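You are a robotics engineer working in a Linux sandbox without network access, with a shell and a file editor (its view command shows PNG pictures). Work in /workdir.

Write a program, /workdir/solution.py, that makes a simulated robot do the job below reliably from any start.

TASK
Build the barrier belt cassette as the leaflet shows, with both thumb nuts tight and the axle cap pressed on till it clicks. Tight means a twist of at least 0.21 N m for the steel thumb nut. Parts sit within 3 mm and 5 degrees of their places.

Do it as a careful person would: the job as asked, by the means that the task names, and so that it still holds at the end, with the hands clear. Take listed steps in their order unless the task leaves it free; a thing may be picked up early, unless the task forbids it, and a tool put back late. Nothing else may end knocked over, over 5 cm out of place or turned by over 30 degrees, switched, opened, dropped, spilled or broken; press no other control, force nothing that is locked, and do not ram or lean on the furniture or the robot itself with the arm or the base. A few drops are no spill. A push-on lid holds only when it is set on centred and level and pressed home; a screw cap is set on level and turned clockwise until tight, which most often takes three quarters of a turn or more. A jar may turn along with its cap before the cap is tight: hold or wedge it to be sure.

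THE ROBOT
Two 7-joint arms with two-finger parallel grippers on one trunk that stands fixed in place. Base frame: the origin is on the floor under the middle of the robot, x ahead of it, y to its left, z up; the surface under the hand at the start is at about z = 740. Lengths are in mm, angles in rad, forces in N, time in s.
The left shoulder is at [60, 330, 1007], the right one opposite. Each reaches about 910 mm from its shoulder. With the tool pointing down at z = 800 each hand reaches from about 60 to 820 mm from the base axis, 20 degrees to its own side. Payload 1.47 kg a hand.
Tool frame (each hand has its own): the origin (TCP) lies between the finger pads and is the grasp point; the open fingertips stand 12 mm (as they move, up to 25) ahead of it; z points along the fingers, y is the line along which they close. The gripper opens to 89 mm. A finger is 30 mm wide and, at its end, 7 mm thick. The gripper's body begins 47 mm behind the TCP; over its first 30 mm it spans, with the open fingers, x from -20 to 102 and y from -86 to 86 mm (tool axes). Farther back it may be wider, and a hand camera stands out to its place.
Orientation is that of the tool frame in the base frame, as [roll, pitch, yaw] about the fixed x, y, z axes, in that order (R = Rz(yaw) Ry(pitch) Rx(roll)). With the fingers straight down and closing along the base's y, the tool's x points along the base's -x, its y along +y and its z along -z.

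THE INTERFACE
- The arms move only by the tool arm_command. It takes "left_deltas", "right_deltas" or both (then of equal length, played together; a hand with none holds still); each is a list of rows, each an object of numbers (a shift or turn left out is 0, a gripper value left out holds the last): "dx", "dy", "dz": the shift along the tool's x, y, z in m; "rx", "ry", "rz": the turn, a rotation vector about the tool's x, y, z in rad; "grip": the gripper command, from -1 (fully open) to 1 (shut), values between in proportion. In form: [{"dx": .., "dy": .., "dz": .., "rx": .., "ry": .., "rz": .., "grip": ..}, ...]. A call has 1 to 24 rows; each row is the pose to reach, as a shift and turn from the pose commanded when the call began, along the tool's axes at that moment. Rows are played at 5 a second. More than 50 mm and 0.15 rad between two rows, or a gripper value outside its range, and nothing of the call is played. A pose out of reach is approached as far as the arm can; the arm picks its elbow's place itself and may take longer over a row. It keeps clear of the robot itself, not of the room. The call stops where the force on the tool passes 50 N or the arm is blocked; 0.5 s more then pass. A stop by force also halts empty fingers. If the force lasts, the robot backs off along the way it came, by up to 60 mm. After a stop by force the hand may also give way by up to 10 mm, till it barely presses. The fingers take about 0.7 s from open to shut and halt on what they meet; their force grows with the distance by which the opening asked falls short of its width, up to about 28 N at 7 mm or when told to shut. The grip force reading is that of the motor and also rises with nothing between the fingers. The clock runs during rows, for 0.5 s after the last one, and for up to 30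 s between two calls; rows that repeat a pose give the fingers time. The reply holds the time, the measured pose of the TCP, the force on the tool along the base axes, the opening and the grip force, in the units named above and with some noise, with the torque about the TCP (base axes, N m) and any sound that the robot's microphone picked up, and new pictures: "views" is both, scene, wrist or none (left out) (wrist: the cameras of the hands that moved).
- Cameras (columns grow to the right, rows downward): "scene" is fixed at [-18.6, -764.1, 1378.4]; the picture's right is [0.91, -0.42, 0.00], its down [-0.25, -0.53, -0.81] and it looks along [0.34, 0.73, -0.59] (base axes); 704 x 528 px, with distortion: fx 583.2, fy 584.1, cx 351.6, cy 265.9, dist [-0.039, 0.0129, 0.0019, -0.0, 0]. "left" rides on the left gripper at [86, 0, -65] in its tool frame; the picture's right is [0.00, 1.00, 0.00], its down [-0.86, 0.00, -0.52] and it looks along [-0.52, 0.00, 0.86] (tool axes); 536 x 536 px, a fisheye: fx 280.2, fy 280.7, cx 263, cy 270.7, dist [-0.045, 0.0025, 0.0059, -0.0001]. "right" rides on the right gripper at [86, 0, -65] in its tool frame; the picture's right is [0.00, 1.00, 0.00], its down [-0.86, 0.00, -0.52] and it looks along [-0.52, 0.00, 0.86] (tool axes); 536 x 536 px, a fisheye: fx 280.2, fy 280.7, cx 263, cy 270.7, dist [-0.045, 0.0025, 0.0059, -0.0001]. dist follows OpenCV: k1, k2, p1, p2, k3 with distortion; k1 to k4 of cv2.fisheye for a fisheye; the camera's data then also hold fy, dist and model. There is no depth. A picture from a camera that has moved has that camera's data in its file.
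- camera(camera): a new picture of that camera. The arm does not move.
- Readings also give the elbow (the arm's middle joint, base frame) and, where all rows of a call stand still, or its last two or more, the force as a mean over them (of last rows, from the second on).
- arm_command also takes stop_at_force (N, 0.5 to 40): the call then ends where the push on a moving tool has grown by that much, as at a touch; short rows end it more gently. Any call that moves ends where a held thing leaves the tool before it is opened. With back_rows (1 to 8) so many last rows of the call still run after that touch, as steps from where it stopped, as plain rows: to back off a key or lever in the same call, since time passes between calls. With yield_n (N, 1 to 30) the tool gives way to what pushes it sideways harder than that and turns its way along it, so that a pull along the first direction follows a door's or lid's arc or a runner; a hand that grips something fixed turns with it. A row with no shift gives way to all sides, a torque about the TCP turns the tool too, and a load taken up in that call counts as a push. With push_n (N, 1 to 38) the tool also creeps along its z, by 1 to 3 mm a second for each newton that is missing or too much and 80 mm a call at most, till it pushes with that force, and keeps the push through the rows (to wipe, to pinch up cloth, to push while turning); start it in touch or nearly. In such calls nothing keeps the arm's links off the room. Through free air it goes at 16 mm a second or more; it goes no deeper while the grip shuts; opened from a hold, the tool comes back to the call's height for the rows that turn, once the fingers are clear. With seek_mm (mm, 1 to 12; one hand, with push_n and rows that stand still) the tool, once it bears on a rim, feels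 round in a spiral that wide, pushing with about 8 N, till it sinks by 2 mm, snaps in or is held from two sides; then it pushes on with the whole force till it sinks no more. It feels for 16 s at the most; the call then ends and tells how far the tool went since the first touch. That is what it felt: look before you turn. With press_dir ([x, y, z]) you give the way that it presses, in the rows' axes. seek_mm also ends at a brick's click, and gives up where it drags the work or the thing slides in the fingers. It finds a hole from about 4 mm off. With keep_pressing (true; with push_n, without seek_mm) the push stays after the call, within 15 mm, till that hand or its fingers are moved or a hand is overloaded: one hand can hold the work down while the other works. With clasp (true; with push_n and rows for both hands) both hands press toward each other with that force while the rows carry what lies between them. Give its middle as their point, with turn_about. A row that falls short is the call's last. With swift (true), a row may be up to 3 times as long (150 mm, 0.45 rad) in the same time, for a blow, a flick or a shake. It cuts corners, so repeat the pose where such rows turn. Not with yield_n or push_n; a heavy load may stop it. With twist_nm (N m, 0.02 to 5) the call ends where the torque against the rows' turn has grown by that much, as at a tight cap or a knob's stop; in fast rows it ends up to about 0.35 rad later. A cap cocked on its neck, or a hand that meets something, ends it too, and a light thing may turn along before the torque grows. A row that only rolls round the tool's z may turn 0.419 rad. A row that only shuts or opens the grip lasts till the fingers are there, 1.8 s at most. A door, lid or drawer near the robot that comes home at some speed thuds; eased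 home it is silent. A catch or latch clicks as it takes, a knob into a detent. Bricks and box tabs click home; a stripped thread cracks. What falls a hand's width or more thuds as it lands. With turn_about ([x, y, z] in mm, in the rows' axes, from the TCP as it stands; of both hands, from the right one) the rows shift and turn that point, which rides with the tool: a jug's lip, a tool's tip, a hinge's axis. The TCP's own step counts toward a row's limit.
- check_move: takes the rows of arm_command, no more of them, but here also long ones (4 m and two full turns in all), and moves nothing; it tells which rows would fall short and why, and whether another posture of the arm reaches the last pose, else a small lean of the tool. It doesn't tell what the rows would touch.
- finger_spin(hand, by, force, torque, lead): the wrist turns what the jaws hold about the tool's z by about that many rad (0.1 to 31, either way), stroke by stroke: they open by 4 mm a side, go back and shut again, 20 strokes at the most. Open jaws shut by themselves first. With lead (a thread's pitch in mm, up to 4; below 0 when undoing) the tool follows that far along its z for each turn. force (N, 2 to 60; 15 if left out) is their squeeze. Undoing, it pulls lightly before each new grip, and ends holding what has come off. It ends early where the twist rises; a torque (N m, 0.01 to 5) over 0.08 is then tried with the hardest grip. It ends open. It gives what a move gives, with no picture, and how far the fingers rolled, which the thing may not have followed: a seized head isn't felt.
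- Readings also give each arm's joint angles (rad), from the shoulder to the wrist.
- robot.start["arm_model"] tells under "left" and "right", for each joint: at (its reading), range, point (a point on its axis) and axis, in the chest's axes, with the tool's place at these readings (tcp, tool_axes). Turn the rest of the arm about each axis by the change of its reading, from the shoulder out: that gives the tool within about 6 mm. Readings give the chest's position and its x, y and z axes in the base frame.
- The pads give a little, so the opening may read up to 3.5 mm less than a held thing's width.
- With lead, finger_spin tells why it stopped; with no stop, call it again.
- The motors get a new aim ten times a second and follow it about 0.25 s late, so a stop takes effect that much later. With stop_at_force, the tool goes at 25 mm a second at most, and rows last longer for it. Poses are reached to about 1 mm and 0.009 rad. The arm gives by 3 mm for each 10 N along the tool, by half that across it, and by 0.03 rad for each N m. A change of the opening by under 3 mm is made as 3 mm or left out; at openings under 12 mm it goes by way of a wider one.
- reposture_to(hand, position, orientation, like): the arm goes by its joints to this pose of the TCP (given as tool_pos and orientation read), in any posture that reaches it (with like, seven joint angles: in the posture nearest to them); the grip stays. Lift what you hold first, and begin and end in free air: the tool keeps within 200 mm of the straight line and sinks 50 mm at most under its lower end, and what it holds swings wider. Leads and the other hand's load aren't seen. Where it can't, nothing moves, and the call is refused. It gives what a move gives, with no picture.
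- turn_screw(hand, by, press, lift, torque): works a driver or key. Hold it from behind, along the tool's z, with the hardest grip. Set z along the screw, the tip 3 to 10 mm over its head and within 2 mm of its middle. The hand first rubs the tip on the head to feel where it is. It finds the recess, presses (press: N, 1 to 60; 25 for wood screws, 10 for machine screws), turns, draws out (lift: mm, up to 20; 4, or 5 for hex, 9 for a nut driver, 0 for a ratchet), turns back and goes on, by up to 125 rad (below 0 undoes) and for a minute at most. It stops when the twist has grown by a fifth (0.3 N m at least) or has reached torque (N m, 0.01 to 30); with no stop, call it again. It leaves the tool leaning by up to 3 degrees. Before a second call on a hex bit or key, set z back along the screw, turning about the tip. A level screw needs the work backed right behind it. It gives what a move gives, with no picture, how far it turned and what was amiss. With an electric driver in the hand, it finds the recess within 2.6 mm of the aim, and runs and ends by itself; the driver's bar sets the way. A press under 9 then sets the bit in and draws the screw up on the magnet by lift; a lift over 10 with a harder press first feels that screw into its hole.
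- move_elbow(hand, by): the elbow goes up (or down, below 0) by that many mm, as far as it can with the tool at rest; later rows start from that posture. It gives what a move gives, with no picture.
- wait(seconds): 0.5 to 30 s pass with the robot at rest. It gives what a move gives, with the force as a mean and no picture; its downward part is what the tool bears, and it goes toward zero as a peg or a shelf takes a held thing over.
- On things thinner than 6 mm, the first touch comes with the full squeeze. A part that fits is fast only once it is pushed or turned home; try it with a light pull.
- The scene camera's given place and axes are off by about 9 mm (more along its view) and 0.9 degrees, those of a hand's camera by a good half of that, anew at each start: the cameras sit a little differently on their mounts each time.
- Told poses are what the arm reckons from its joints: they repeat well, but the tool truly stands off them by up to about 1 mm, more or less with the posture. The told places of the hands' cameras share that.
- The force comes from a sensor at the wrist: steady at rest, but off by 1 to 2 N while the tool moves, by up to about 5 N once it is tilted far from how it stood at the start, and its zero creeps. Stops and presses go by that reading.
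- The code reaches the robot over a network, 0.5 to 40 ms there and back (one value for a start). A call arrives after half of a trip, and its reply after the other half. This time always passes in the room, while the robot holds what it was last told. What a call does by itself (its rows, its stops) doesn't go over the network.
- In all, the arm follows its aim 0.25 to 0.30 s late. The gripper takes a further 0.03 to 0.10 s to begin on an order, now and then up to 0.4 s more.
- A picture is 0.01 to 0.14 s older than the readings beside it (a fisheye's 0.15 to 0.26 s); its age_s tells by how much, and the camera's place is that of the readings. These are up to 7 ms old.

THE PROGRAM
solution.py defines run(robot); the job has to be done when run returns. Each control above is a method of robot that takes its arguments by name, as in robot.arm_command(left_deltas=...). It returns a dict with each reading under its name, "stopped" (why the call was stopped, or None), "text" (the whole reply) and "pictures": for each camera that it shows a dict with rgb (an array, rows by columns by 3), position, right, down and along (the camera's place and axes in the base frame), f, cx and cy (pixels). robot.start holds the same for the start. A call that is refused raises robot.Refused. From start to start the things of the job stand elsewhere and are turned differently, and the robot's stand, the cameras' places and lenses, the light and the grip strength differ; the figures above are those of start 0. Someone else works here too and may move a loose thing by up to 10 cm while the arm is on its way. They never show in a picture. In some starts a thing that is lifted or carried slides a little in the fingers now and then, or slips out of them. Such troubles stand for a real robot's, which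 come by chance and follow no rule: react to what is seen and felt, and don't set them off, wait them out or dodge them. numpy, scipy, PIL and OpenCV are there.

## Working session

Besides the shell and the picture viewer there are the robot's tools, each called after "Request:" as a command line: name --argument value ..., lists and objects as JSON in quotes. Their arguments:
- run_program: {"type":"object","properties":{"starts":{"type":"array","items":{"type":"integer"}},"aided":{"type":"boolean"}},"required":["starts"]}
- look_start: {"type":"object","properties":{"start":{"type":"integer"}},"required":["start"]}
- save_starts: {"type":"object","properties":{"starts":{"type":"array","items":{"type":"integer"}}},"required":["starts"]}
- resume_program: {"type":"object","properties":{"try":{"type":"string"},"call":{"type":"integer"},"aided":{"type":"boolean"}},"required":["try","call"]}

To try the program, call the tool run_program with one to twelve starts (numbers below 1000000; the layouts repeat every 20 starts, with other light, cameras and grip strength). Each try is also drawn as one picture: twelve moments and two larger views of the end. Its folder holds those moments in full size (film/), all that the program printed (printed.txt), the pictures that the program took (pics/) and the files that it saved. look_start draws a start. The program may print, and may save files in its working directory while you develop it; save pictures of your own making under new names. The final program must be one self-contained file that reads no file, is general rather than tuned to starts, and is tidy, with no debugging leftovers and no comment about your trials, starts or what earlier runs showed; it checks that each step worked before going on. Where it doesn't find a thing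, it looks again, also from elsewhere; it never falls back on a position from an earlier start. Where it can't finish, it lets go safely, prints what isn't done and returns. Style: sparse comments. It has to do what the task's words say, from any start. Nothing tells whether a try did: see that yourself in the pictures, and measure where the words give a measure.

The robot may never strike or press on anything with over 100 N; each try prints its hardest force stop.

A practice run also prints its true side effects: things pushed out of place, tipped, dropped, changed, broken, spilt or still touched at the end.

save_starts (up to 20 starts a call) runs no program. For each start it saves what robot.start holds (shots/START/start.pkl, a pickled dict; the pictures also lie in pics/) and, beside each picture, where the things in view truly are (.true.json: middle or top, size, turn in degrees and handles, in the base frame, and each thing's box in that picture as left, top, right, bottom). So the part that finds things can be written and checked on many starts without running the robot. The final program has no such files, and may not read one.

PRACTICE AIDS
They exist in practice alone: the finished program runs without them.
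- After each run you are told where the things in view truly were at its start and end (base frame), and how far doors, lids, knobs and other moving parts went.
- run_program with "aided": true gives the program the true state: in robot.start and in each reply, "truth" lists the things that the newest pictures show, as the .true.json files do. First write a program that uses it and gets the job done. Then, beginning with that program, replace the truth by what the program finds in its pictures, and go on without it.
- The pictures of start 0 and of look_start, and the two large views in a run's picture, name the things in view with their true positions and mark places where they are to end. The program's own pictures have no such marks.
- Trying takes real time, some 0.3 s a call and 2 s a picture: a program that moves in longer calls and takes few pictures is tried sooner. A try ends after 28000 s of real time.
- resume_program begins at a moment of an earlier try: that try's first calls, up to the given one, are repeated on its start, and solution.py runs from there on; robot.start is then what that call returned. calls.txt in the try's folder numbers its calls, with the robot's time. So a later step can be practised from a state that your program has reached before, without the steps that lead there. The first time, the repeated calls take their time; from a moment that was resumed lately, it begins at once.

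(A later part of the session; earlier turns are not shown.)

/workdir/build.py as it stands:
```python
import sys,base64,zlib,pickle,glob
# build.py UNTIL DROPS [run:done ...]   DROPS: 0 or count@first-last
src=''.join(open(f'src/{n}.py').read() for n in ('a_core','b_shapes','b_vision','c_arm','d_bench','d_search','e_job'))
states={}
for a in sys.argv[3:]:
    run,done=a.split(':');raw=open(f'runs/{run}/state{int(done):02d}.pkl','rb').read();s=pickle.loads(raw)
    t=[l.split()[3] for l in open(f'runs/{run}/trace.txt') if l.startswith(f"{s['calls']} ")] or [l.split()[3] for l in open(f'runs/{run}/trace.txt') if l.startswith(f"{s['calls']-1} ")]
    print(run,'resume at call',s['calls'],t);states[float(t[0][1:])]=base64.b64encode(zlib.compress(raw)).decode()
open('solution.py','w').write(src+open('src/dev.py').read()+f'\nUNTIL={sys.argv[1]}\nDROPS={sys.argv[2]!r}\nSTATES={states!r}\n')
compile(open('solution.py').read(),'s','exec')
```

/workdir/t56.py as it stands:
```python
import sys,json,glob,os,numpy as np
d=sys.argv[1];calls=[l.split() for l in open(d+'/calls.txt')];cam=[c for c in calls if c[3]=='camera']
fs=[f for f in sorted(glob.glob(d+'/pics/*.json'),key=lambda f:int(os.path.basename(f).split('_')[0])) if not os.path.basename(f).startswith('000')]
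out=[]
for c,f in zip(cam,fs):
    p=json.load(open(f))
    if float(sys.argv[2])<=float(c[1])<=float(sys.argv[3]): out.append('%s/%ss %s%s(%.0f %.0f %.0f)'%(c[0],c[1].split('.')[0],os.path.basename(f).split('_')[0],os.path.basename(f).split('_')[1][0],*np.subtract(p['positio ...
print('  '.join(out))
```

View /workdir/v/inner.png

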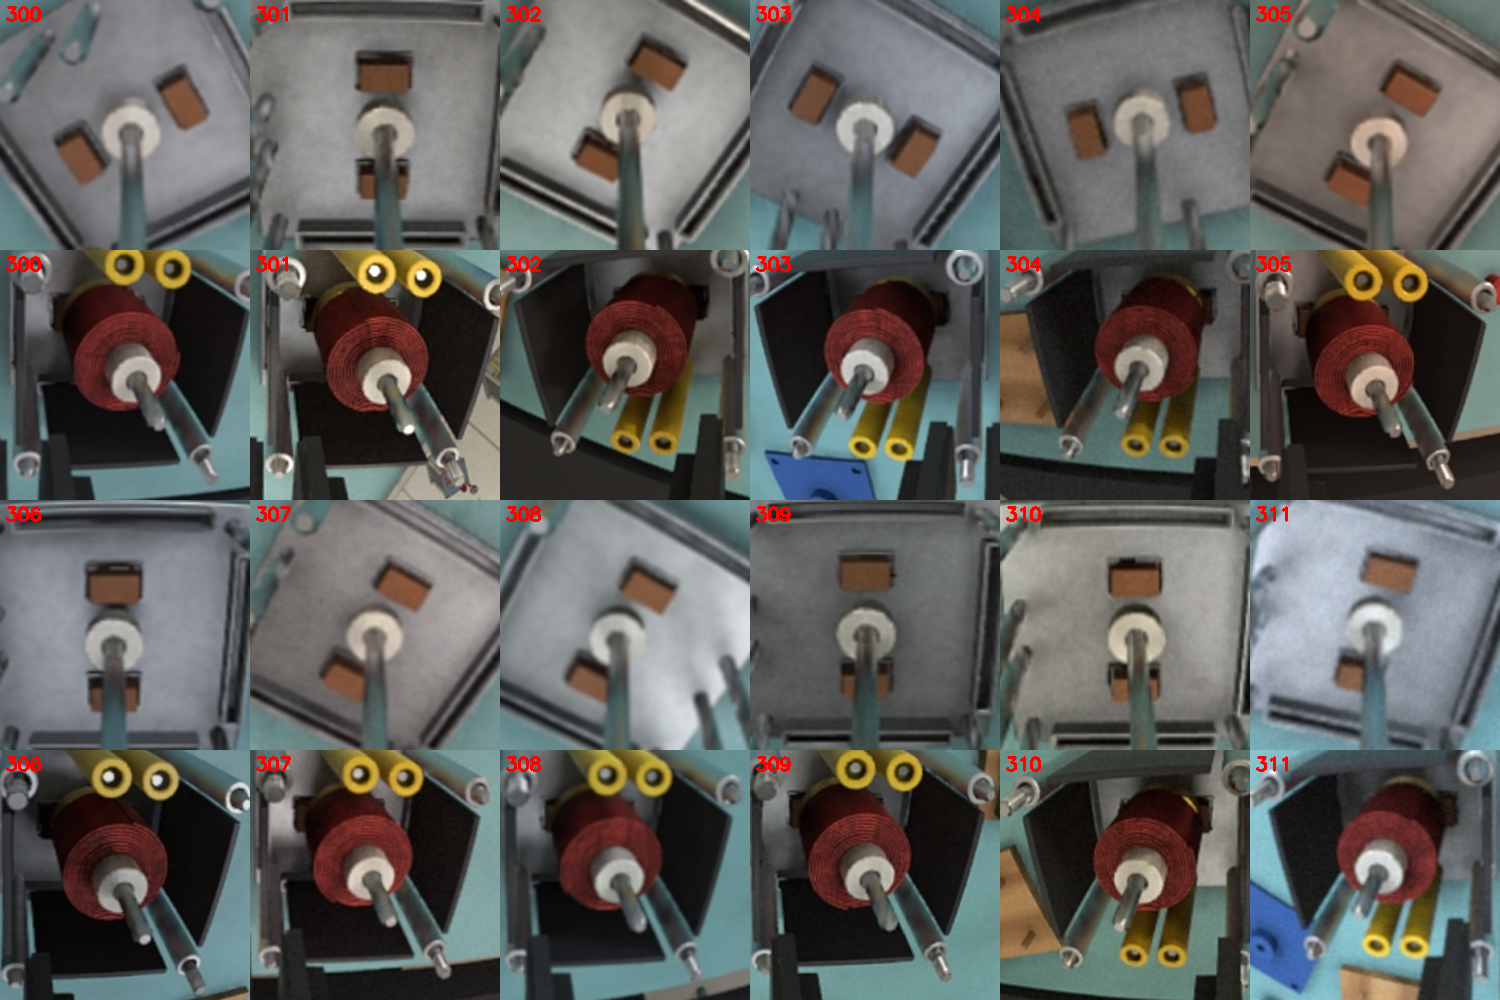

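View /workdir/v/ends.png

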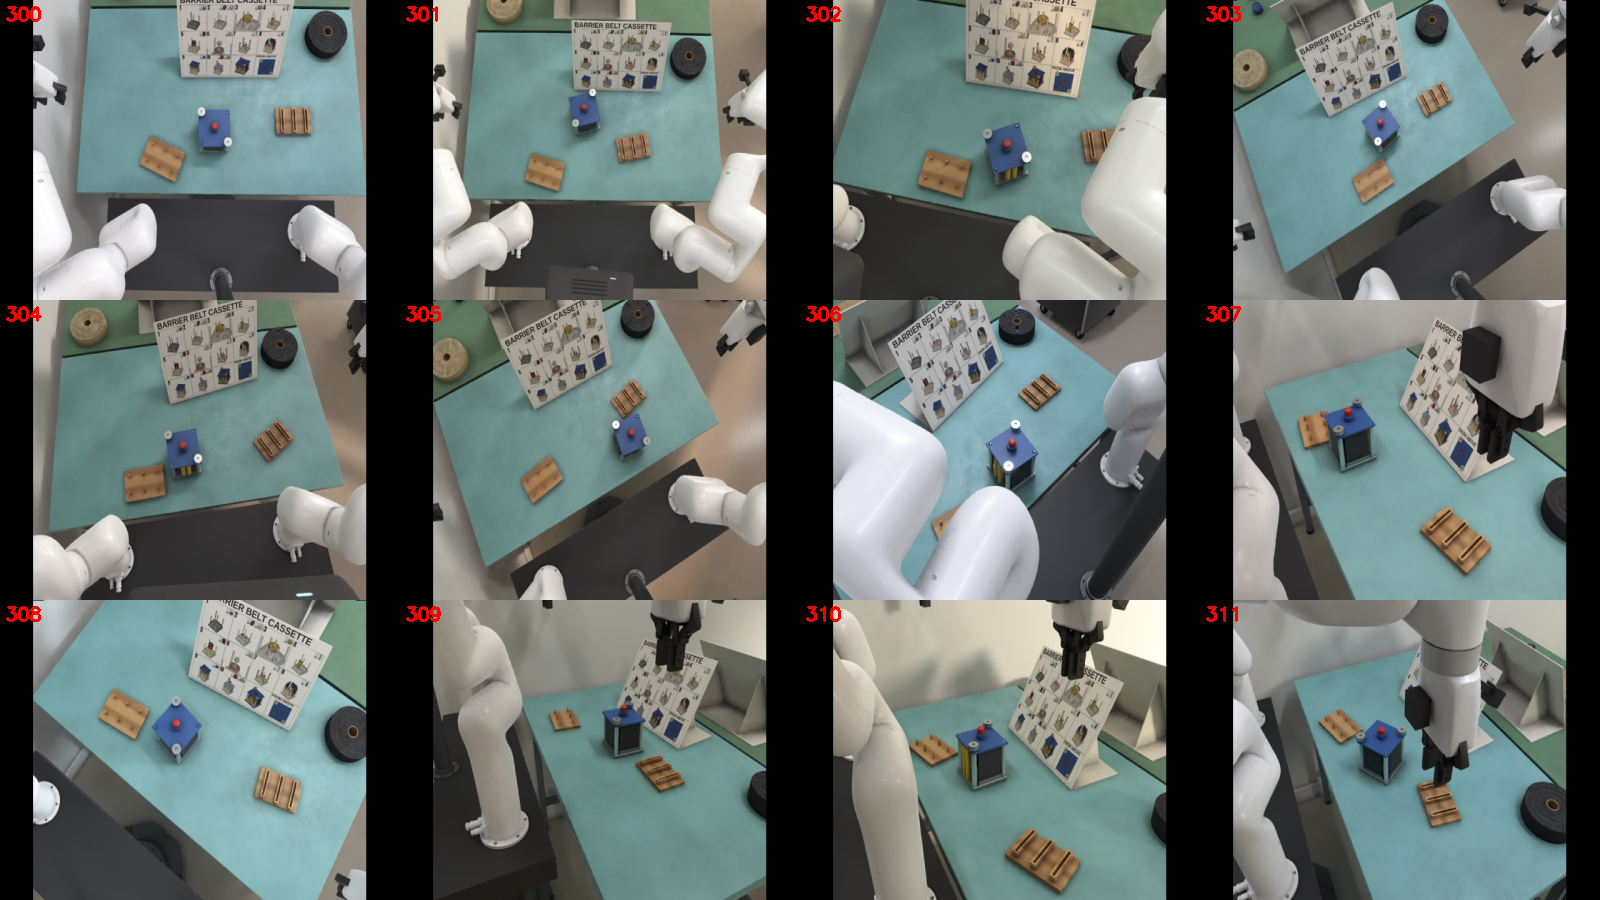

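```bash
cd /workdir && cat > t70.py <<'E'
# t70.py run:pic,pic ... : whole pictures in a sheet
import sys,glob,cv2,numpy as np
ims=[]
for a in sys.argv[2:]:
    r,ns=a.split(':')
    for n in ns.split(','):
        f=glob.glob(f'runs/*_start{r}/pics/{int(n):03d}_*.png')[-1];c=cv2.resize(cv2.imread(f)[40:480,48:488],(380,380),interpolation=cv2.INTER_AREA);cv2.putText(c,f'{r}:{n}',(5,20),0,.6,(0,0,255),2);ims.append(c)
while len(ims)%4: ims.append(ims[0]*0)
cv2.imwrite(f'v/{sys.argv[1]}.png',np.vstack([np.hstack(ims[i:i+4]) for i in range(0,len(ims),4)]))
E
python3 t56.py runs/039_start303 240 1500; echo;  python3 t56.py runs/039_start304 80 480; echo; python3 t56.py runs/039_start302 150 360; echo; python3 t56.py runs/039_start300 300 400;  python3 t56.py runs/039_start300 820 900; echo; python3 t56.py runs/039_start311 760 860; python3 t56.py runs/039_start311 1050 1170; echo; python3 t56.py runs/039_start301 1000 1120;echo; python3 t56.py runs/039_start306 80 170
```

```text
152/245s 181r(552 41 252)  162/263s 192r(625 72 248)  168/272s 198l(358 65 274)  171/276s 201l(358 64 204)  183/296s 215l(349 22 325)  186/299s 218l(485 -37 288)  189/303s 221l(566 86 324)  192/307s 224l(458 189 289)  198/326s 231l(328 -56 325)  201/330s 234l(453 -137 289)  204/334s 237l(554 -28 324)  207/337s 241l(465 90 290)  228/410s 265l(434 276 325)  231/414s 268l(576 317 289)  234/417s 272l(558 464 324)  237/421s 275l(411 473 290)  241/429s 279l(298 62 274)  244/434s 282l(298 63 204)  251/446s 290l(552 26 317)  261/467s 301l(613 78 248)  266/473s 306l(458 297 274)  269/478s 309l(457 298 191)  276/490s 316l(553 22 318)  286/510s 327l(634 104 247)  292/519s 334r(714 -312 274)  295/526s 337r(715 -315 151)  302/538s 344r(558 43 285)  312/558s 355r(555 123 247)  318/567s 361l(314 -5 274)  321/575s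 364l(314 -5 118)  328/587s 372l(555 29 256)  338/604s 382l(632 52 248)  343/611s 388l(306 155 274)  346/615s 391l(307 154 209)  354/630s 399l(552 42 318)  364/649s 410l(557 52 248)  369/657s 415l(369 102 274)  372/662s 418l(368 103 209)  379/674s 425l(555 19 318)  389/695s 436l(672 109 247)  394/702s 441l(367 157 274)  397/706s 444l(365 159 209)  404/717s 452l(557 33 319)  414/737s 462l(507 -8 247)  419/742s 467l(310 99 274)  422/746s 470l(308 101 209)  429/757s 478l(558 33 317)  439/777s 488l(619 -88 247)  445/786s 494r(641 -300 275)  448/790s 497r(641 -299 207)  459/807s 509r(491 -203 290)  462/810s 512r(638 -220 325)  465/814s 515r(647 -367 290)  468/818s 518r(503 -402 325)  472/825s 522r(641 -246 275)  475/829s 525r(641 -252 207)  487/847s 538r(477 -119 289)  490/851s 541r(624 -108 324)  493/854s 544r(661 -252 290)  496/858s 547r(526 -314 324)  501/875s 552r(566 -172 290)  504/879s 555r(716 -182 324)  507/882s 558r(731 -329 290)  510/886s 562r(589 -371 325)  515/900s 567r(549 -299 289)  518/904s 570r(690 -345 326)  521/908s 573r(669 -491 290)  524/911s 576r(521 -496 325)  529/928s 581r(512 -149 290)  532/932s 585r(660 -149 325)  535/936s 588r(685 -295 290)  538/940s 591r(546 -346 325)  550/978s 603r(551 -132 282)  576/1021s 630r(482 -160 290)  579/1024s 633r(630 -162 325)  582/1028s 636r(653 -307 289)  585/1032s 639r(514 -357 325)  589/1038s 644r(641 -199 275)  597/1050s 652r(474 -118 290)  600/1053s 655r(621 -106 325)  603/1057s 658r(659 -248 289)  606/1061s 661r(524 -310 324)  617/1094s 673r(555 -281 319)  633/1126s 689r(474 -118 291)  636/1130s 692r(621 -106 325)  639/1134s 695r(659 -249 290)  642/1137s 698r(524 -311 324)  646/1144s 702r(635 -308 274)  649/1148s 705r(635 -297 208)  656/1159s 713r(554 43 326)  662/1170s 719r(554 44 325)  668/1183s 725r(553 45 349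)  674/1199s 731r(638 -300 322)  683/1215s 741r(485 -204 290)  686/1219s 744r(632 -221 325)  689/1223s 747r(642 -369 289)  692/1227s 750r(498 -403 325)  696/1233s 754r(642 -245 274)  699/1237s 757r(642 -249 208)  706/1248s 764r(561 34 325)  717/1268s 775r(614 -39 247)  722/1274s 780r(640 -201 274)  725/1279s 784r(640 -204 208)  732/1289s 791r(550 50 326)  745/1312s 804r(644 -0 247)  750/1318s 809r(632 -309 274)  753/1322s 812r(632 -299 208)  760/1333s 819r(554 32 326)  766/1345s 825r(554 30 339)  772/1358s 832r(555 30 338)  778/1372s 838r(638 -299 322)  792/1398s 852r(490 -204 291)  795/1402s 855r(639 -221 324)  798/1405s 858r(647 -369 289)  801/1409s 861r(502 -404 324)  813/1448s 874r(553 -217 317)  827/1473s 888r(491 -203 289)  830/1476s 891r(638 -221 324)  833/1480s 894r(647 -368 290)  836/1484s 897r(503 -402 324)  840/1491s 901r(640 -300 275)  843/1495s 905r(641 -303 207)

57/88s 070r(310 -90 290)  60/95s 074r(310 -89 132)  69/110s 085r(151 -105 291)  72/114s 088r(273 -23 325)  75/118s 092r(376 -130 289)  78/121s 095r(288 -249 325)  82/131s 100r(159 -128 290)  85/139s 104r(159 -128 132)  92/149s 112r(370 41 281)  99/161s 120r(322 74 134)  107/172s 129r(323 75 262)  112/177s 134r(144 -163 288)  115/185s 138r(143 -164 131)  123/200s 147r(360 43 278)  130/212s 155r(321 3 132)  144/235s 170r(176 -126 290)  147/238s 174r(309 -62 325)  150/242s 177r(396 -183 290)  153/246s 180r(291 -288 325)  158/260s 186r(407 -284 289)  161/263s 189r(546 -332 324)  164/267s 193r(523 -478 290)  167/271s 196r(375 -481 325)  172/285s 202r(433 -296 290)  175/289s 205r(572 -348 324)  178/293s 208r(546 -494 290)  181/296s 211r(397 -493 325)  186/313s 217r(309 -175 290)  189/317s 220r(457 -169 324)  192/320s 223r(488 -314 290)  195/324s 227r(351 -370 325)  200/339s 232r(390 -73 290)  203/342s 236r(534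 -38 325)  206/346s 239r(594 -174 290)  209/350s 242r(471 -256 324)  214/366s 248r(238 76 290)  217/370s 251r(345 179 324)  220/374s 254r(464 91 290)  223/377s 257r(397 -42 325)  236/423s 272l(245 37 325)  239/426s 275l(372 -40 289)  242/430s 278l(469 71 324)  245/434s 281l(376 187 289)  251/444s 288r(471 -288 275)  254/452s 291r(471 -288 117)  261/463s 298r(363 55 257)

103/189s 127r(320 -221 290)  106/193s 130r(466 -244 326)  109/197s 133r(471 -392 290)  112/200s 137r(326 -422 324)  116/210s 141r(372 -251 288)  119/218s 145r(372 -251 131)  127/231s 154r(353 -155 279)  134/242s 162r(328 -209 133)  142/254s 171r(328 -208 261)  147/260s 176r(262 -589 275)  150/268s 179r(263 -590 118)  163/290s 194r(369 -235 290)  166/294s 197r(514 -265 324)  169/298s 200r(511 -413 290)  172/302s 204r(363 -436 324)  177/311s 209r(270 -203 290)  180/315s 212r(418 -212 325)  183/318s 216r(437 -357 290)  186/322s 219r(295 -401 324)  190/328s 223r(254 -530 274)  193/336s 227r(253 -529 118)  201/352s 235r(349 -143 256)

179/301s 211l(391 24 318)  189/321s 222l(416 -39 248)  194/326s 228l(295 129 274)  197/330s 231l(295 129 203)  209/348s 244l(282 62 324)  212/352s 247l(416 1 288)  215/355s 250l(500 124 324)  218/359s 253l(393 227 289)  222/365s 258l(464 63 274)  225/370s 261l(464 64 192)  232/381s 268l(395 26 318)
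503/832s 554l(471 33 247)  508/839s 559l(479 312 274)  511/846s 562l(480 312 119)  520/859s 572l(459 288 325)  523/863s 575l(599 335 290)  526/867s 578l(578 482 324)  529/870s 581l(430 486 289)  533/880s 585l(426 363 274)  536/887s 588l(424 363 120)  543/898s 596l(381 20 256)

464/768s 514r(484 -104 324)  475/789s 526r(468 -209 248)  481/799s 532l(626 50 274)  484/806s 535l(627 48 123)  493/821s 544l(462 32 325)  496/824s 547l(605 -6 289)  499/828s 550l(668 128 324)  502/832s 554l(547 213 290)  506/841s 558l(638 -18 274)  509/848s 561l(637 -18 123)  516/858s 568l(460 -120 262)
552/1065s 607l(314 -86 246)  573/1124s 629l(436 204 324)  576/1127s 632l(583 219 289)  579/1131s 635l(593 368 325)  582/1135s 638l(451 403 289)  586/1141s 643l(545 373 275)  589/1148s 646l(545 373 120)  596/1159s 653l(485 -105 257)

530/1048s 584l(386 12 247)  535/1053s 589l(477 302 274)  538/1061s 592l(476 301 120)  547/1074s 602l(455 278 324)  550/1077s 605l(595 321 289)  553/1081s 608l(578 468 324)  556/1085s 611l(430 476 289)  560/1091s 615l(501 487 274)  563/1099s 618l(502 488 120)  570/1112s 625l(512 28 258)

57/91s 070r(460 -120 290)  60/99s 074r(464 -123 132)  69/114s 085r(330 -107 290)  72/118s 088r(474 -73 324)  75/121s 092r(533 -210 289)  78/125s 095r(408 -291 324)  82/131s 100r(403 -287 289)  85/139s 104r(403 -287 133)  92/152s 112r(294 -53 279)  99/163s 120r(340 -22 133)
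```

```bash
cd /workdir && python3 t70.py sheet 303:494,497,522,525,603,644,673,705,713,725,731,819,832,838,874,905; sed -n 448,460p runs/039_start303/calls.txt | tr '\n' ';'; echo; sed -n 475,487p runs/039_start303/calls.txt | tr '\n' ';'
```

```text
448 790.7 s camera;449 793.5 s arm_command;450 794.7 s arm_command;451 796.0 s arm_command;452 797.3 s arm_command;453 798.5 s arm_command;454 800.8 s arm_command;455 802.4 s arm_command;456 805.5 s reposture_to;457 806.4 s arm_command;458 807.1 s arm_command;459 807.1 s camera;460 810.1 s arm_command;
475 829.5 s camera;476 832.3 s arm_command;477 833.5 s arm_command;478 835.0 s arm_command;479 836.6 s arm_command;480 837.6 s arm_command;481 838.8 s arm_command;482 841.1 s arm_command;483 842.7 s arm_command;484 845.6 s reposture_to;485 846.5 s arm_command;486 847.3 s arm_command;487 847.3 s camera;
```

View /workdir/v/sheet.png

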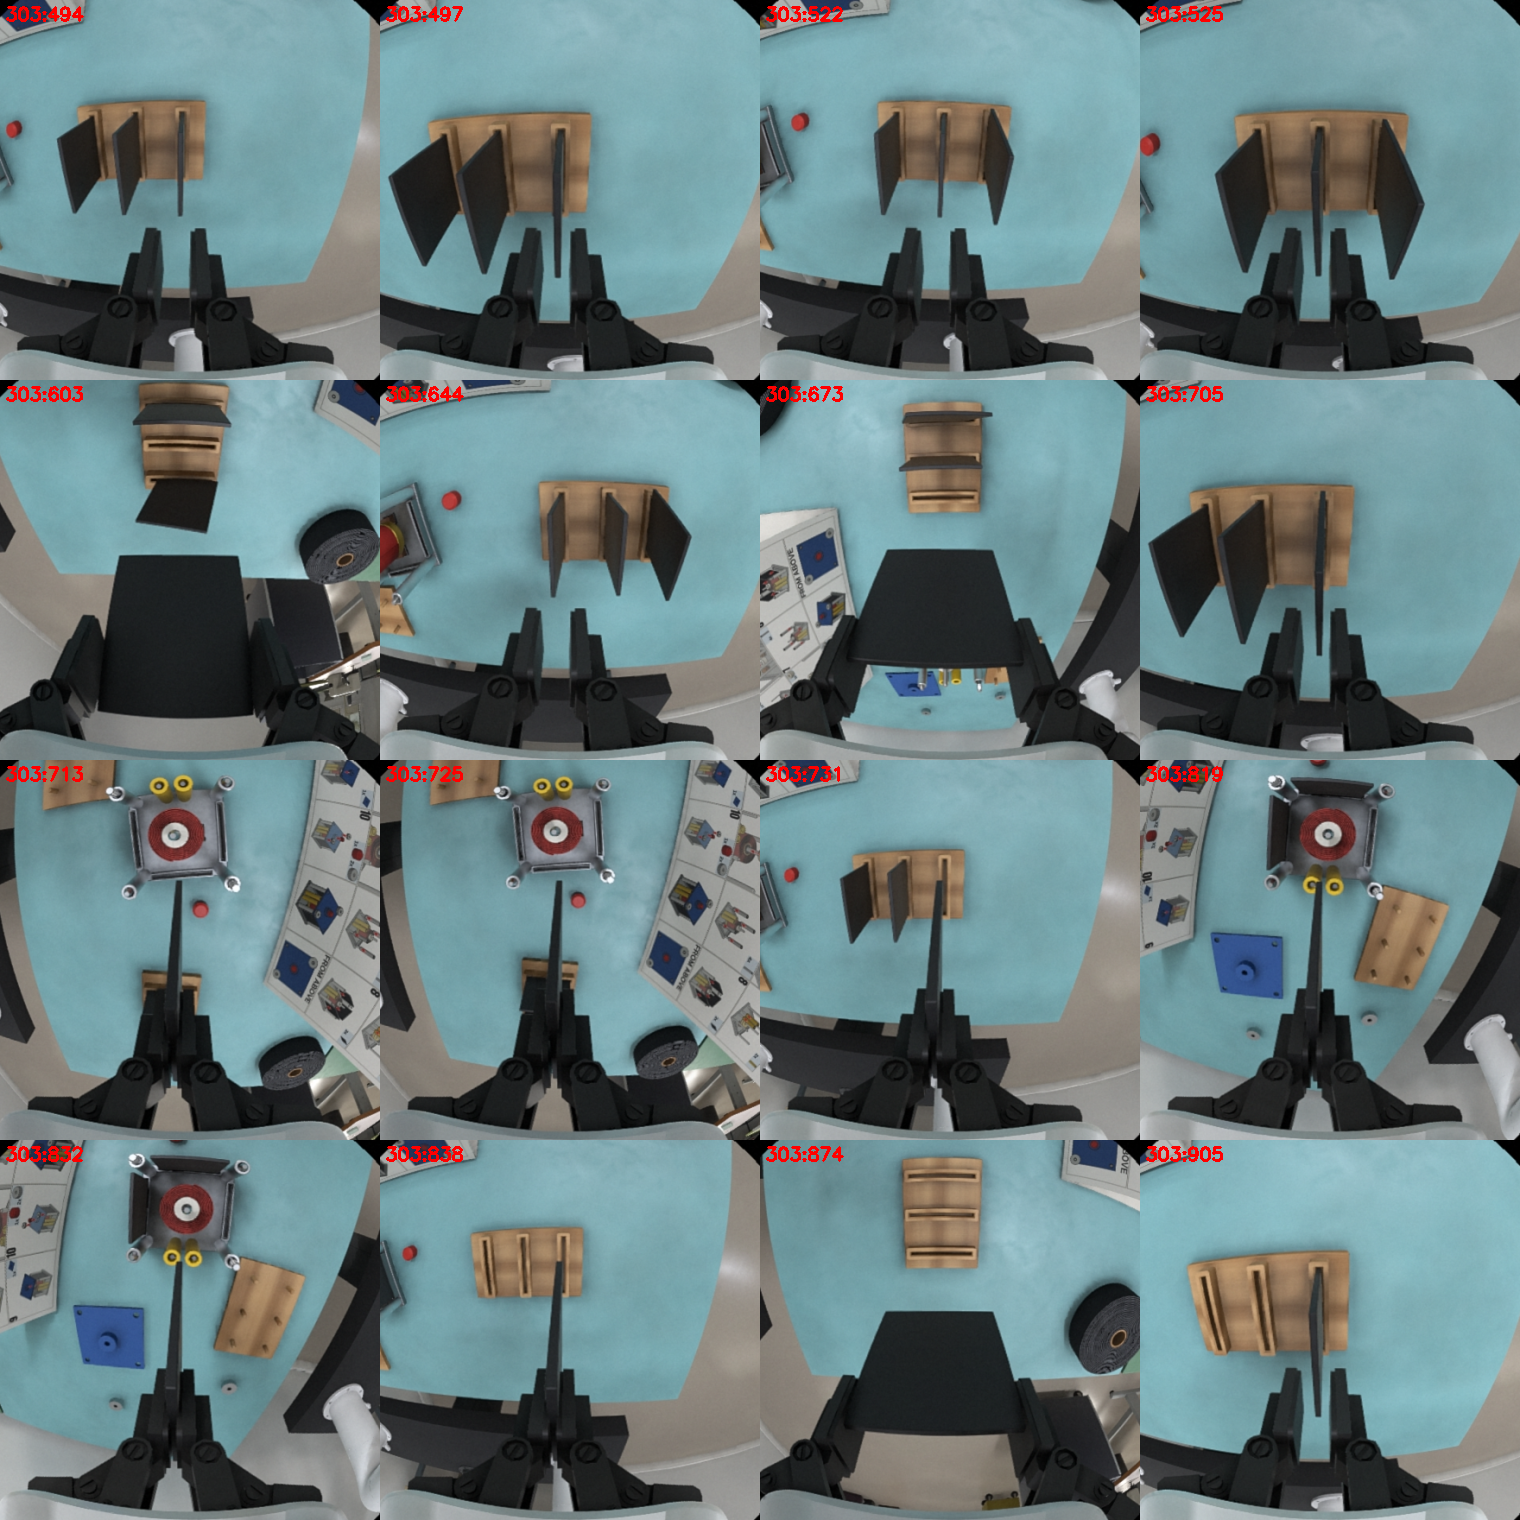

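```bash
cd /workdir && cp solution.py final_v2.py && cat mkstate.py src/dev.py; sed -n 436,447p runs/039_start303/calls.txt | tr '\n' ';'
```

```text
# mkstate.py RUN done call busy(0 right,1 left) [x,y of things to drop ...]
import sys
exec(open('/workdir/lab3.py').read())
run,done,call,busy=sys.argv[1],*map(int,sys.argv[2:5])
V=Lazy(run);V.upto(done);b=V.bench
for a in sys.argv[5:]: b.things=[t for t in b.things if np.hypot(*(t.pose[:2,3]-eval(a)))>15]
arms=[V.arms['right'],V.arms['left']];ms=[]
for a,sign in zip(arms,(-1,1)):
    wall=np.percentile(sign*CELLS[b.table&(CELLS[...,0]<400),1],99);aside=380
    while aside<530 and ranges(b.clutter,(400,(aside+25)*sign)).min()>90: aside+=25
    ms.append((a.mount,aside,wall));print(aside,wall)
s=dict(calls=call,mounts=ms,gains=[a.gain for a in arms],busy=busy,base=b.base,done=done,left=list(range(done,19)),things=[(t.kind,t.pose,t.merit) for t in b.things],clutter=b.clutter.astype(np.int16),table=b.table,stands=[([tuple(x) for x in sh.solids],p) for sh,p in b.stands])
pickle.dump(s,open(f'runs/{run}/state{done:02d}.pkl','wb'));print([(t.kind,t.pose[:2,3].round()) for t in b.things])
t=[l.split()[1] for l in open(f'runs/{run}/calls.txt') if l.split()[0]==str(call)][0];open(f'runs/{run}/trace.txt','a').write(f'{call} x x t{t}\n')


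import pickle, base64, zlib, traceback
np.set_printoptions(precision=2, suppress=True, linewidth=200)
CALLS = [0]


def log(*items):
    out = []
    for i in items:
        if isinstance(i, np.ndarray) and i.shape == (4, 4):
            out.append('(%.1f %.1f %.1f @%.1f)' % (*i[:3, 3], np.degrees(yaw_of(i))))
        elif isinstance(i, (float, np.floating)):
            out.append('%.2f' % i)
        else:
            out.append(str(i))
    with open('log.txt', 'a') as f:
        f.write('[%d] ' % CALLS[0] + ' '.join(out) + '\n')


_call, _view = Arm.call, View.__init__


def call(self, name, **arguments):
    CALLS[0] += 1
    reply = _call(self, name, **arguments)
    import re
    with open('texts.txt', 'a') as f:
        f.write(''.join(re.sub(r'-?[0-9.]+', '#', l)[:200] + '\n' for l in reply['text'].split('\n') if not l.startswith(('left_', 'right_', 'chest', 'time_s', 'head pan')) and name != 'camera'))
    if name == 'camera' and reply.get('truth'):
        with open('truth.txt', 'a') as f:
            f.write(repr((CALLS[0], reply['truth'])) + '\n')
    if name != 'camera':
        text = ' '.join(l for l in reply['text'].split('\n') if not l.startswith(('left_', 'right_', 'chest', 'time_s', 'head pan', 'stops so far')) and 'joints allow' not in l and 'by as much as was asked; the comm' not in l)
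        if text.strip(): log('    >', name, text[:300].replace('; the commanded pose is now the measured one', ''))
    for t in reply.get('truth') or []:
        if np.linalg.norm(np.subtract(t['centre'], self.read('tool_pos'))) < 80 and self.pose[2, 3] > 150 and t['foot_top_z'][0] > 860: log('    true', t['name'], t['centre'], t['foot_top_z'], 'yaw', t['yaw'], 'tilt', t['tilt'])
    with open('trace.txt', 'a') as f:
        f.write('%d %s %s t%.1f %s gap %.1f F %s T %s %s E %s\n' % (CALLS[0], self.side, name, self.readings['time_s'], self.pose[:3, 3], self.gap, self.read('contact_force'), self.read('torque'), self.read('joint angles'), self.read('elbow').round()))
    return reply


def view(self, picture, arm):
    with open('views.txt', 'a') as f:
        f.write(repr((CALLS[0], arm.side, arm.gap, arm.pose.tolist(), arm.mount.tolist())) + '\n')
    _view(self, picture, arm)


Arm.call, View.__init__ = call, view


def dump(job):
    b = job.bench
    state = dict(calls=CALLS[0], mounts=[(a.mount, a.aside, a.wall) for a in job.arms], gains=[a.gain for a in job.arms], busy=job.arms.index(job.busy), base=b.base,
                 done=len(STEPS) - len(b.todo), left=[i for i, t in enumerate(STEPS) if any(t is u for u in b.todo)], things=[(t.kind, t.pose, t.merit) for t in b.things], clutter=b.clutter.astype(np.int16), table=b.table, stands=[([tuple(x) for x in sh.solids], p) for sh, p in b.stands])
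    pickle.dump(state, open('state%02d.pkl' % state['done'], 'wb'))


def load(job, text):
    s, b = pickle.loads(zlib.decompress(base64.b64decode(text))), job.bench
    CALLS[0] = s['calls']
    for a, m in zip(job.arms, s['mounts']):
        a.mount, a.aside, a.wall = (*m, 450)[:3]
    for a, g in zip(job.arms, s.get('gains', (1, 1))):
        a.gain = g
    job.busy, b.base, b.clutter = job.arms[s['busy']], s['base'], s['clutter'].astype(float)
    b.table, b.stands = s['table'], [(Shape([Solid(*x) for x in sh], []), p) for sh, p in s['stands']]
    b.things = [Thing(*t) for t in s['things']]
    b.todo = [STEPS[i] for i in s['left']]
    for i, step in enumerate(STEPS):
        if i not in s['left']:
            b.built += SHAPES[step.kind].moved(step.seat)


_aim, PLANNED = Job.take_aim, {}


def take_aim(self, move):
    done, arm = len(STEPS) - len(self.bench.todo), move.arm
    if done in PLANNED:
        goal = self.over_seat(move, TRAVEL)
        spot = goal.copy()
        spot[:2, 3] = (flat(*self.bench.base[:2, 3], yaw_of(goal)) @ shift(x=80))[:2, 3]
        spot = arm.rolled(spot, arm.roll(goal))
        poses = arm.path(arm.aim, spot, 20) + arm.path(spot, goal, 40)
        share = PLANNED.pop(done)
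        if share > 0:
            arm.play(poses[:1 + int(share * len(poses))])
        log('  DROP', move.thing.kind, arm.pose, inverse(self.bench.base) @ arm.pose)
        arm.set_gap(move.hold.width + 5)
        arm.set_gap(0)
        raise Failed('dropped')
    _aim(self, move)


Job.take_aim = take_aim


def run(robot):
    job = Job(robot)
    if DROPS != '0':
        count, span, *seed = DROPS.split('@')
        rng = np.random.default_rng(int(seed[0]) if seed else int(np.sum(robot.start['pictures']['scene']['rgb'])))
        PLANNED.update({int(i): rng.uniform(-0.3, 1) for i in rng.choice(eval(span), int(count), replace=False)})
    try:
        if STATES and robot.start['time_s'] > 5:
            load(job, STATES[min(STATES, key=lambda t: abs(t - robot.start['time_s']))])
        else:
            job.survey()
        first = len(STEPS) - len(job.bench.todo)
        while True:
            dump(job)
            done = len(STEPS) - len(job.bench.todo)
            if not job.bench.todo or done >= (UNTIL if UNTIL > 0 else first - UNTIL):
                break
            job.do_next()
        job.clear_away()
    except Exception:
        log(traceback.format_exc()[-700:])
        print('FAILED')
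436 772.8 s arm_command;437 776.9 s arm_command;438 777.7 s arm_command;439 777.7 s camera;440 779.2 s arm_command;441 781.3 s reposture_to;442 783.5 s reposture_to;443 785.6 s arm_command;444 786.4 s arm_command;445 786.4 s camera;446 789.9 s arm_command;447 790.7 s arm_command;
```

```bash
cd /workdir && python3 mkstate.py 039_start303 12 439 1 && python3 build.py -3 0 039_start303:12
```

```text
455 530.0
530 640.0
[('panel', array([ 554., -300.])), ('panel', array([ 555., -249.])), ('panel', array([ 555., -200.])), ('lid', array([625., 271.])), ('cap', array([586., -64.])), ('nut', array([395., 321.])), ('nut', array([603., 429.]))]
039_start303 resume at call 439 ['t777.7']
```

Request:
resume_program --try "039_start303" --call 439 --aided true

```text
start 303: the program ran to its end; ended at 1205 s after 272 calls; force stops 0; side effects: none; picture: runs/040_start303/film.png
truly, at the start (base frame, mm): cassette base middle [548.0, 37.0, 809.0], turned -170.0 degrees; nylon bush middle [422.0, -40.0, 747.0], turned -140.0 degrees; nylon bush middle [389.0, 38.0, 747.0], turned -169.0 degrees; spring drum middle [400.0, -194.0, 747.0], turned -57.0 degrees; red belt spool middle [671.0, -239.0, 765.0], turned -174.0 degrees; brake pad middle [380.0, -320.0, 747.0], turned -146.0 degrees; brake pad middle [482.0, -63.0, 747.0], turned -2.0 degrees; corner pillar middle [369.0, 215.0, 799.0], turned -88.0 degrees; corner pillar middle [371.0, 160.0, 799.0], turned -88.0 degrees; corner pillar middle [428.0, 217.0, 799.0], turned -88.0 degrees; corner pillar middle [431.0, 162.0, 799.0], turned -88.0 degrees; belt roller middle [373.0, 105.0, 796.0], turned -88.0 degrees; belt roller middle [433.0, 108.0, 796.0], turned -88.0 degrees; wall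 panel middle [555.0, -200.0, 798.0], turned 0.0 degrees; wall panel middle [555.0, -250.0, 798.0], turned 0.0 degrees; wall panel middle [555.0, -300.0, 798.0], turned 0.0 degrees
truly, at the end (base frame, mm): cassette base middle [548.0, 37.0, 809.0], turned -170.0 degrees; nylon bush middle [548.0, 37.0, 837.0], turned -10.0 degrees; spring drum middle [548.0, 37.0, 773.0], turned 56.0 degrees; red belt spool middle [548.0, 37.0, 805.0], turned -28.0 degrees; brake pad middle [573.0, 41.0, 759.0], turned 10.0 degrees; brake pad middle [523.0, 32.0, 759.0], turned 10.0 degrees; corner pillar middle [509.0, -21.0, 799.0], turned 90.0 degrees; corner pillar middle [605.0, -3.0, 799.0], turned -33.0 degrees; corner pillar middle [491.0, 76.0, 799.0], turned -12.0 degrees; corner pillar middle [588.0, 93.0, 799.0], turned 57.0 degrees; belt roller middle [529.0, 85.0, 796.0], turned 58.0 degrees; belt roller middle [550.0, 89.0, 796.0], turned 82.0 degrees; wall panel middle [600.0, 46.0, 798.0], turned -80.0 degrees; wall panel middle [557.0, -16.0, 798.0], turned 10.0 degrees; wall panel middle [493.0, 30.0, 804.0], turned -80.0 degrees; cassette lid middle [625.0, 270.0, 750.0], turned 99.0 degrees
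```

```bash
cd /workdir; cp final_v2.py solution.py; ./lg 040_start303 190 | head -150
```

```text
== runs/040_start303
[439]   room 25.80
[439] 12 panel [-52.3   0. ] right (554.4 -299.8 12.0 @-179.8) 777.70
[445]   follow (554.8 -299.8 12.0 @-179.9) 0.76 1.00
[448]   follow (554.8 -299.8 12.0 @-179.9) 0.83 1.00
[450]   gripped 4.00 [ 0.5 -0.9  0.1]
[452]     > arm_command stopped in row 4 (right hand): the held thing left the tool
[452]   TROUBLE it did not come up (553.8 -299.4 254.2 @-179.9) 0.00 [ 0.5 -1.  -0.3]
[470]   found panel [ 551.26 -302.09   58.  ] up [0. 0. 1.] 1 0
[470]   room 25.39
[470] 12 panel [-52.3   0. ] right (554.6 -249.0 12.0 @-178.3) 819.00
[474]   follow (554.7 -249.6 12.0 @-179.0) 0.67 1.00
[477]   follow (554.5 -249.7 12.0 @179.9) 0.66 1.00
[479]   gripped 4.00 [ 0.7 -1.1 -0.2]
[481]     > arm_command stopped in row 5 (right hand): the held thing left the tool
[481]   TROUBLE it did not come up (554.0 -249.6 260.8 @179.8) 0.00 [ 0.6 -1.  -0.2]
[499]   found panel [ 553.79 -250.12   58.  ] up [0. 0. 1.] 1 0
[499]   room 25.72
[499] 12 panel [-52.3   0. ] right (554.7 -199.6 12.0 @-179.8) 859.00
[503]   follow (554.6 -200.5 12.0 @178.2) 0.54 1.00
[506]   follow (554.4 -199.8 12.1 @-180.0) 0.80 1.00
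[508]   gripped 4.00 [ 0.5 -1.   0. ]
[510]     true wall panel [555.0, -200.0, 951.0] [905.0, 997.0] yaw 0.00 tilt 0
[511]     true wall panel [534.0, 116.0, 951.0] [905.0, 997.0] yaw -72.00 tilt 0
[512]     true wall panel [534.0, 115.0, 951.0] [905.0, 997.0] yaw -71.00 tilt 0
[513]   held [ 1.13 -0.21 -0.61  0.06 -0.15  0.07] [0.9]
[513]   base (548.0 36.5 -0.1 @-170.2) 0.78 (547.7 36.6 -0.0 @-170.0)
[514]     true wall panel [600.0, 45.0, 935.0] [889.0, 981.0] yaw -80.00 tilt 0
[518]   enter 0 0 True 17.25 [ 0.56 -2.03  0.31] [ 0.23 -0.05  0.07]
[520]   lowered 13.05 10.00 [ 2.73 -0.95 -4.28]
[524]   base (548.5 36.0 0.4 @-170.1) 0.74 (548.2 36.1 0.4 @-170.0)
[524]   seated (-0.2 0.3 0.4 @0.7) 0.76 1.00
[524]   room 26.08
[524] 13 panel [ 0.  52.3] right (551.3 -302.1 12.0 @173.6) 901.20
[529]   follow (561.3 -299.4 12.0 @179.9) 0.63 1.00
[532]   follow (552.3 -299.6 12.0 @179.5) 0.79 1.00
[534]   gripped 4.00 [ 0.7 -1.5  0. ]
[536]     true wall panel [560.0, -300.0, 959.0] [905.0, 1012.0] yaw -1.00 tilt 13
[537]     true wall panel [477.0, 25.0, 959.0] [906.0, 1013.0] yaw 18.00 tilt 13
[538]     true wall panel [477.0, 25.0, 959.0] [906.0, 1013.0] yaw 19.00 tilt 13
[539]   held [ 0.15  0.04 -0.83 -0.06  0.02 -0.05] [0.48]
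[539]   slid [ 6.52 -0.14 20.09  0.08  1.53 -0.06] [0.69]
[539]   base (548.1 36.5 0.3 @-169.9) 0.84 (547.8 36.4 0.3 @-170.0)
[540]     true wall panel [558.0, -16.0, 964.0] [911.0, 1017.0] yaw 10.00 tilt 12
[541]   trouble the way down is blocked (551.4 -16.9 204.3 @-169.9) 4.00 [0.44 1.09 0.79]
[542]     true wall panel [557.0, -15.0, 979.0] [927.0, 1032.0] yaw 10.00 tilt 12
[543]     true wall panel [476.0, 25.0, 980.0] [927.0, 1032.0] yaw 18.00 tilt 12
[544]     true wall panel [476.0, 25.0, 979.0] [927.0, 1032.0] yaw 18.00 tilt 12
[545]   held [ 0.26 -0.48  0.09  0.11 -0.   -0.03] [0.69]
[545]   slid [ 0.82 -0.26 -7.62  0.16  0.72  0.07] [0.73]
[545]   base (548.1 36.8 0.2 @-169.9) 0.84 (547.7 36.7 0.2 @-170.0)
[546]     true wall panel [558.0, -15.0, 964.0] [911.0, 1016.0] yaw 10.00 tilt 11
[547]   trouble the way down is blocked (550.9 -15.6 191.3 @-169.7) 4.00 [ 0.08  1.14 -0.5 ]
[548]     true wall panel [557.0, -15.0, 975.0] [923.0, 1027.0] yaw 10.00 tilt 10
[549]     true wall panel [474.0, 25.0, 975.0] [923.0, 1026.0] yaw 18.00 tilt 10
[550]     true wall panel [475.0, 25.0, 975.0] [923.0, 1026.0] yaw 18.00 tilt 10
[551]   held [-0.51  0.04 -0.57  0.08  0.01 -0.  ] [0.67]
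[551]   slid [-0.07  0.3  -8.7   0.16  0.89  0.14] [0.75]
[551]   base (547.9 36.6 0.1 @-169.9) 0.81 (547.4 36.6 -0.0 @-169.9)
[552]     true wall panel [558.0, -15.0, 958.0] [906.0, 1010.0] yaw 10.00 tilt 10
[553]   trouble the way down is blocked (551.9 -16.3 191.3 @-170.0) 4.00 [ 0.43  0.99 -0.12]
[553]   TROUBLE the way down is blocked (551.9 -16.3 191.3 @-170.0) 4.00 [ 0.6 -0.9  0.1]
[556]     true wall panel [557.0, -16.0, 971.0] [920.0, 1022.0] yaw 10.00 tilt 8
[556]   set down (554.4 -299.8 12.0 @-179.8) (549.1 -300.4 127.2 @-179.8)
[557]     true wall panel [555.0, -300.0, 952.0] [900.0, 1003.0] yaw 0.00 tilt 9
[558]     true wall panel [555.0, -300.0, 951.0] [900.0, 1003.0] yaw 0.00 tilt 9
[560]     true wall panel [555.0, -300.0, 952.0] [900.0, 1003.0] yaw 0.00 tilt 9
[561]   held [-0.11  0.6   1.17 -0.01 -0.15 -0.01] [0.75]
[561]   slid [-0.78  0.6   4.26  0.02 -0.18 -0.03] [0.73]
[562]     true wall panel [555.0, -300.0, 958.0] [906.0, 1009.0] yaw 0.00 tilt 9
[565]   enter 0 0 True 18.86 [0.81 1.   0.58] [0.14 0.12 0.  ]
[567]   lowered 10.26 10.02 [0.82 0.9  0.68]
[586]   found panel [ 541.54 -299.84   58.  ] up [0. 0. 1.] 1 0
[586]   room 25.74
[586] 13 panel [ 0.  52.3] right (553.8 -250.1 12.0 @-179.6) 998.80
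[590]   follow (553.9 -249.1 12.0 @-179.6) 0.69 1.00
[593]   follow (553.7 -249.4 12.1 @-179.9) 0.70 1.00
[595]   gripped 4.00 [ 1.2 -0.8  0. ]
[597]     true wall panel [555.0, -249.0, 951.0] [905.0, 997.0] yaw 0.00 tilt 0
[598]     true wall panel [470.0, 24.0, 951.0] [905.0, 997.0] yaw 18.00 tilt 0
[599]     true wall panel [470.0, 23.0, 951.0] [905.0, 997.0] yaw 18.00 tilt 0
[600]   held [-0.05  0.12  0.4   0.04 -0.07  0.06] [0.85]
[600]   base (548.2 36.5 0.1 @-170.0) 0.83 (547.8 36.5 0.1 @-170.0)
[601]     true wall panel [558.0, -15.0, 936.0] [890.0, 982.0] yaw 10.00 tilt 0
[605]   enter 0 0 False 21.71 [0.65 1.44 0.61] [ 0.09  0.13 -0.02]
[607]   enter 0.64 0.64 False 21.41 [0.58 1.32 0.9 ] [0.14 0.12 0.  ]
[609]   enter -0.64 0.64 True 16.41 [0.9  1.18 0.61] [0.17 0.15 0.  ]
[611]   lowered 11.31 10.00 [ 1.41  0.66 -1.19]
[615]   base (548.3 36.6 -0.5 @-170.0) 0.76 (547.7 36.6 -0.4 @-170.1)
[615]   seated (0.2 1.1 0.4 @0.4) 0.78 1.00
[615]   room 50.00
[615] 14 panel [52.3  0. ] right (541.5 -299.8 12.0 @172.0) 1046.30
[620]   follow (542.2 -299.2 12.1 @-178.9) 0.71 0.99
[623]   follow (542.3 -299.4 12.0 @-179.3) 0.73 1.00
[625]   gripped 4.00 [ 1.1 -1.4 -0.3]
[627]     true wall panel [549.0, -299.0, 957.0] [905.0, 1010.0] yaw 0.00 tilt 11
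[628]     true wall panel [535.0, 109.0, 957.0] [905.0, 1010.0] yaw -76.00 tilt 11
[629]     true wall panel [535.0, 109.0, 957.0] [905.0, 1009.0] yaw -76.00 tilt 11
[630]   held [ 0.37 -0.    0.42  0.07  0.01 -0.02] [0.48]
[630]   slid [ 6.25 -0.25 14.56  0.08  1.78  0.18] [0.66]
[630]   base (547.9 36.4 -0.2 @-170.0) 0.79 (547.5 36.5 -0.2 @-170.0)
[631]     true wall panel [496.0, 28.0, 957.0] [906.0, 1009.0] yaw -80.00 tilt 9
[632]   trouble the way down is blocked (495.0 32.6 188.9 @99.8) 4.00 [ 1.03 -0.74 -0.43]
[633]     true wall panel [496.0, 27.0, 972.0] [920.0, 1023.0] yaw -80.00 tilt 9
[634]     true wall panel [534.0, 111.0, 971.0] [920.0, 1023.0] yaw -76.00 tilt 9
[635]     true wall panel [534.0, 111.0, 972.0] [920.0, 1023.0] yaw -76.00 tilt 9
[636]   held [ 0.09  0.12 -0.07  0.04  0.05  0.02] [0.68]
[636]   slid [ 0.71  0.37 -9.55  0.09  1.16  0.22] [0.76]
[636]   base (548.0 36.5 0.2 @-170.1) 0.81 (547.6 36.7 0.1 @-170.0)
[637]     true wall panel [497.0, 27.0, 957.0] [905.0, 1009.0] yaw -80.00 tilt 9
[638]   trouble the way down is blocked (495.4 33.2 188.6 @99.9) 4.00 [ 1.15 -0.81 -0.34]
[639]     true wall panel [496.0, 27.0, 972.0] [920.0, 1024.0] yaw -80.00 tilt 9
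[640]     true wall panel [535.0, 110.0, 972.0] [920.0, 1024.0] yaw -77.00 tilt 9
[642]   held [ 0.16 -0.07 -1.08  0.06  0.17  0.01] [0.7]
[642]   slid [  1.28   0.26 -12.21   0.15   1.21   0.21] [0.74]
[642]   base (548.1 36.4 0.3 @-170.0) 0.81 (547.7 36.6 0.3 @-170.0)
[643]     true wall panel [496.0, 27.0, 956.0] [905.0, 1008.0] yaw -80.00 tilt 9
[644]   trouble the way down is blocked (495.1 32.2 188.8 @100.0) 4.00 [ 1.04 -0.73 -0.04]
[644]   TROUBLE the way down is blocked (495.1 32.2 188.8 @100.0) 4.00 [ 0.9 -0.9  0. ]
[647]     true wall panel [496.0, 27.0, 971.0] [919.0, 1023.0] yaw -80.00 tilt 9
[647]   set down (554.4 -299.8 12.0 @-179.8) (549.6 -300.0 121.0 @-179.8)
[648]     true wall panel [555.0, -300.0, 957.0] [905.0, 1008.0] yaw 0.00 tilt 9
[652]   held [-0.08  0.12  0.15  0.   -0.    0.02] [0.64]
[652]   slid [ 0.32  0.28 -6.66  0.02  0.82  0.19] [0.66]
[653]     true wall panel [556.0, -300.0, 956.0] [905.0, 1007.0] yaw 0.00 tilt 9
[656]   enter 0 0 True 18.26 [1.04 0.7  0.96] [ 0.11  0.14 -0.01]
[658]   lowered 9.81 9.73 [1.03 0.81 0.97]
[677]   found panel [ 547.65 -300.61   58.  ] up [0. 0. 1.] 1 0
[677]   room 50.00
[677] 14 panel [52.3  0. ] right (547.6 -300.6 12.0 @-174.4) 1144.10
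[681]   follow (549.0 -299.0 12.0 @-178.2) 0.66 1.00
[684]   follow (549.6 -299.4 12.0 @-179.0) 0.71 1.00
[686]   gripped 4.00 [ 1.1 -1.2 -0.8]
[688]     true wall panel [557.0, -299.0, 958.0] [905.0, 1011.0] yaw 1.00 tilt 12
[689]     true wall panel [535.0, 109.0, 958.0] [905.0, 1011.0] yaw -76.00 tilt 12
[691]   held [ 0.33  0.16  0.04  0.07  0.01 -0.02] [0.49]
[691]   slid [ 6.77 -0.09 14.64  0.06  1.87  0.15] [0.7]
[691]   base (547.9 36.8 0.3 @-170.1) 0.81 (547.5 36.9 0.2 @-169.9)
[692]     true wall panel [496.0, 27.0, 958.0] [906.0, 1010.0] yaw -80.00 tilt 11
[693]   trouble the way down is blocked (494.8 33.5 187.5 @100.1) 4.00 [ 0.99 -0.94  0.26]
[694]     true wall panel [496.0, 28.0, 973.0] [921.0, 1025.0] yaw -80.00 tilt 10
[695]     true wall panel [535.0, 110.0, 972.0] [920.0, 1025.0] yaw -77.00 tilt 11
[696]     true wall panel [535.0, 110.0, 973.0] [921.0, 1025.0] yaw -77.00 tilt 11
[697]   held [ 0.73 -0.03  0.1   0.05  0.1  -0.  ] [0.69]
[697]   slid [ 1.04  0.24 -9.12  0.13  1.31  0.1 ] [0.73]
[697]   base (547.8 36.4 0.2 @-170.1) 0.81 (547.4 36.6 0.1 @-170.0)
[698]     true wall panel [496.0, 28.0, 958.0] [906.0, 1011.0] yaw -80.00 tilt 11
[702]   enter 0 0 True 17.27 [ 0.81 -0.88  1.17] [0.1  0.16 0.  ]
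[704]   lowered 10.37 10.00 [ 3.16 -1.27 -0.22]
[708]   base (548.0 36.3 0.0 @-170.1) 0.70 (547.8 36.4 -0.1 @-170.0)
```

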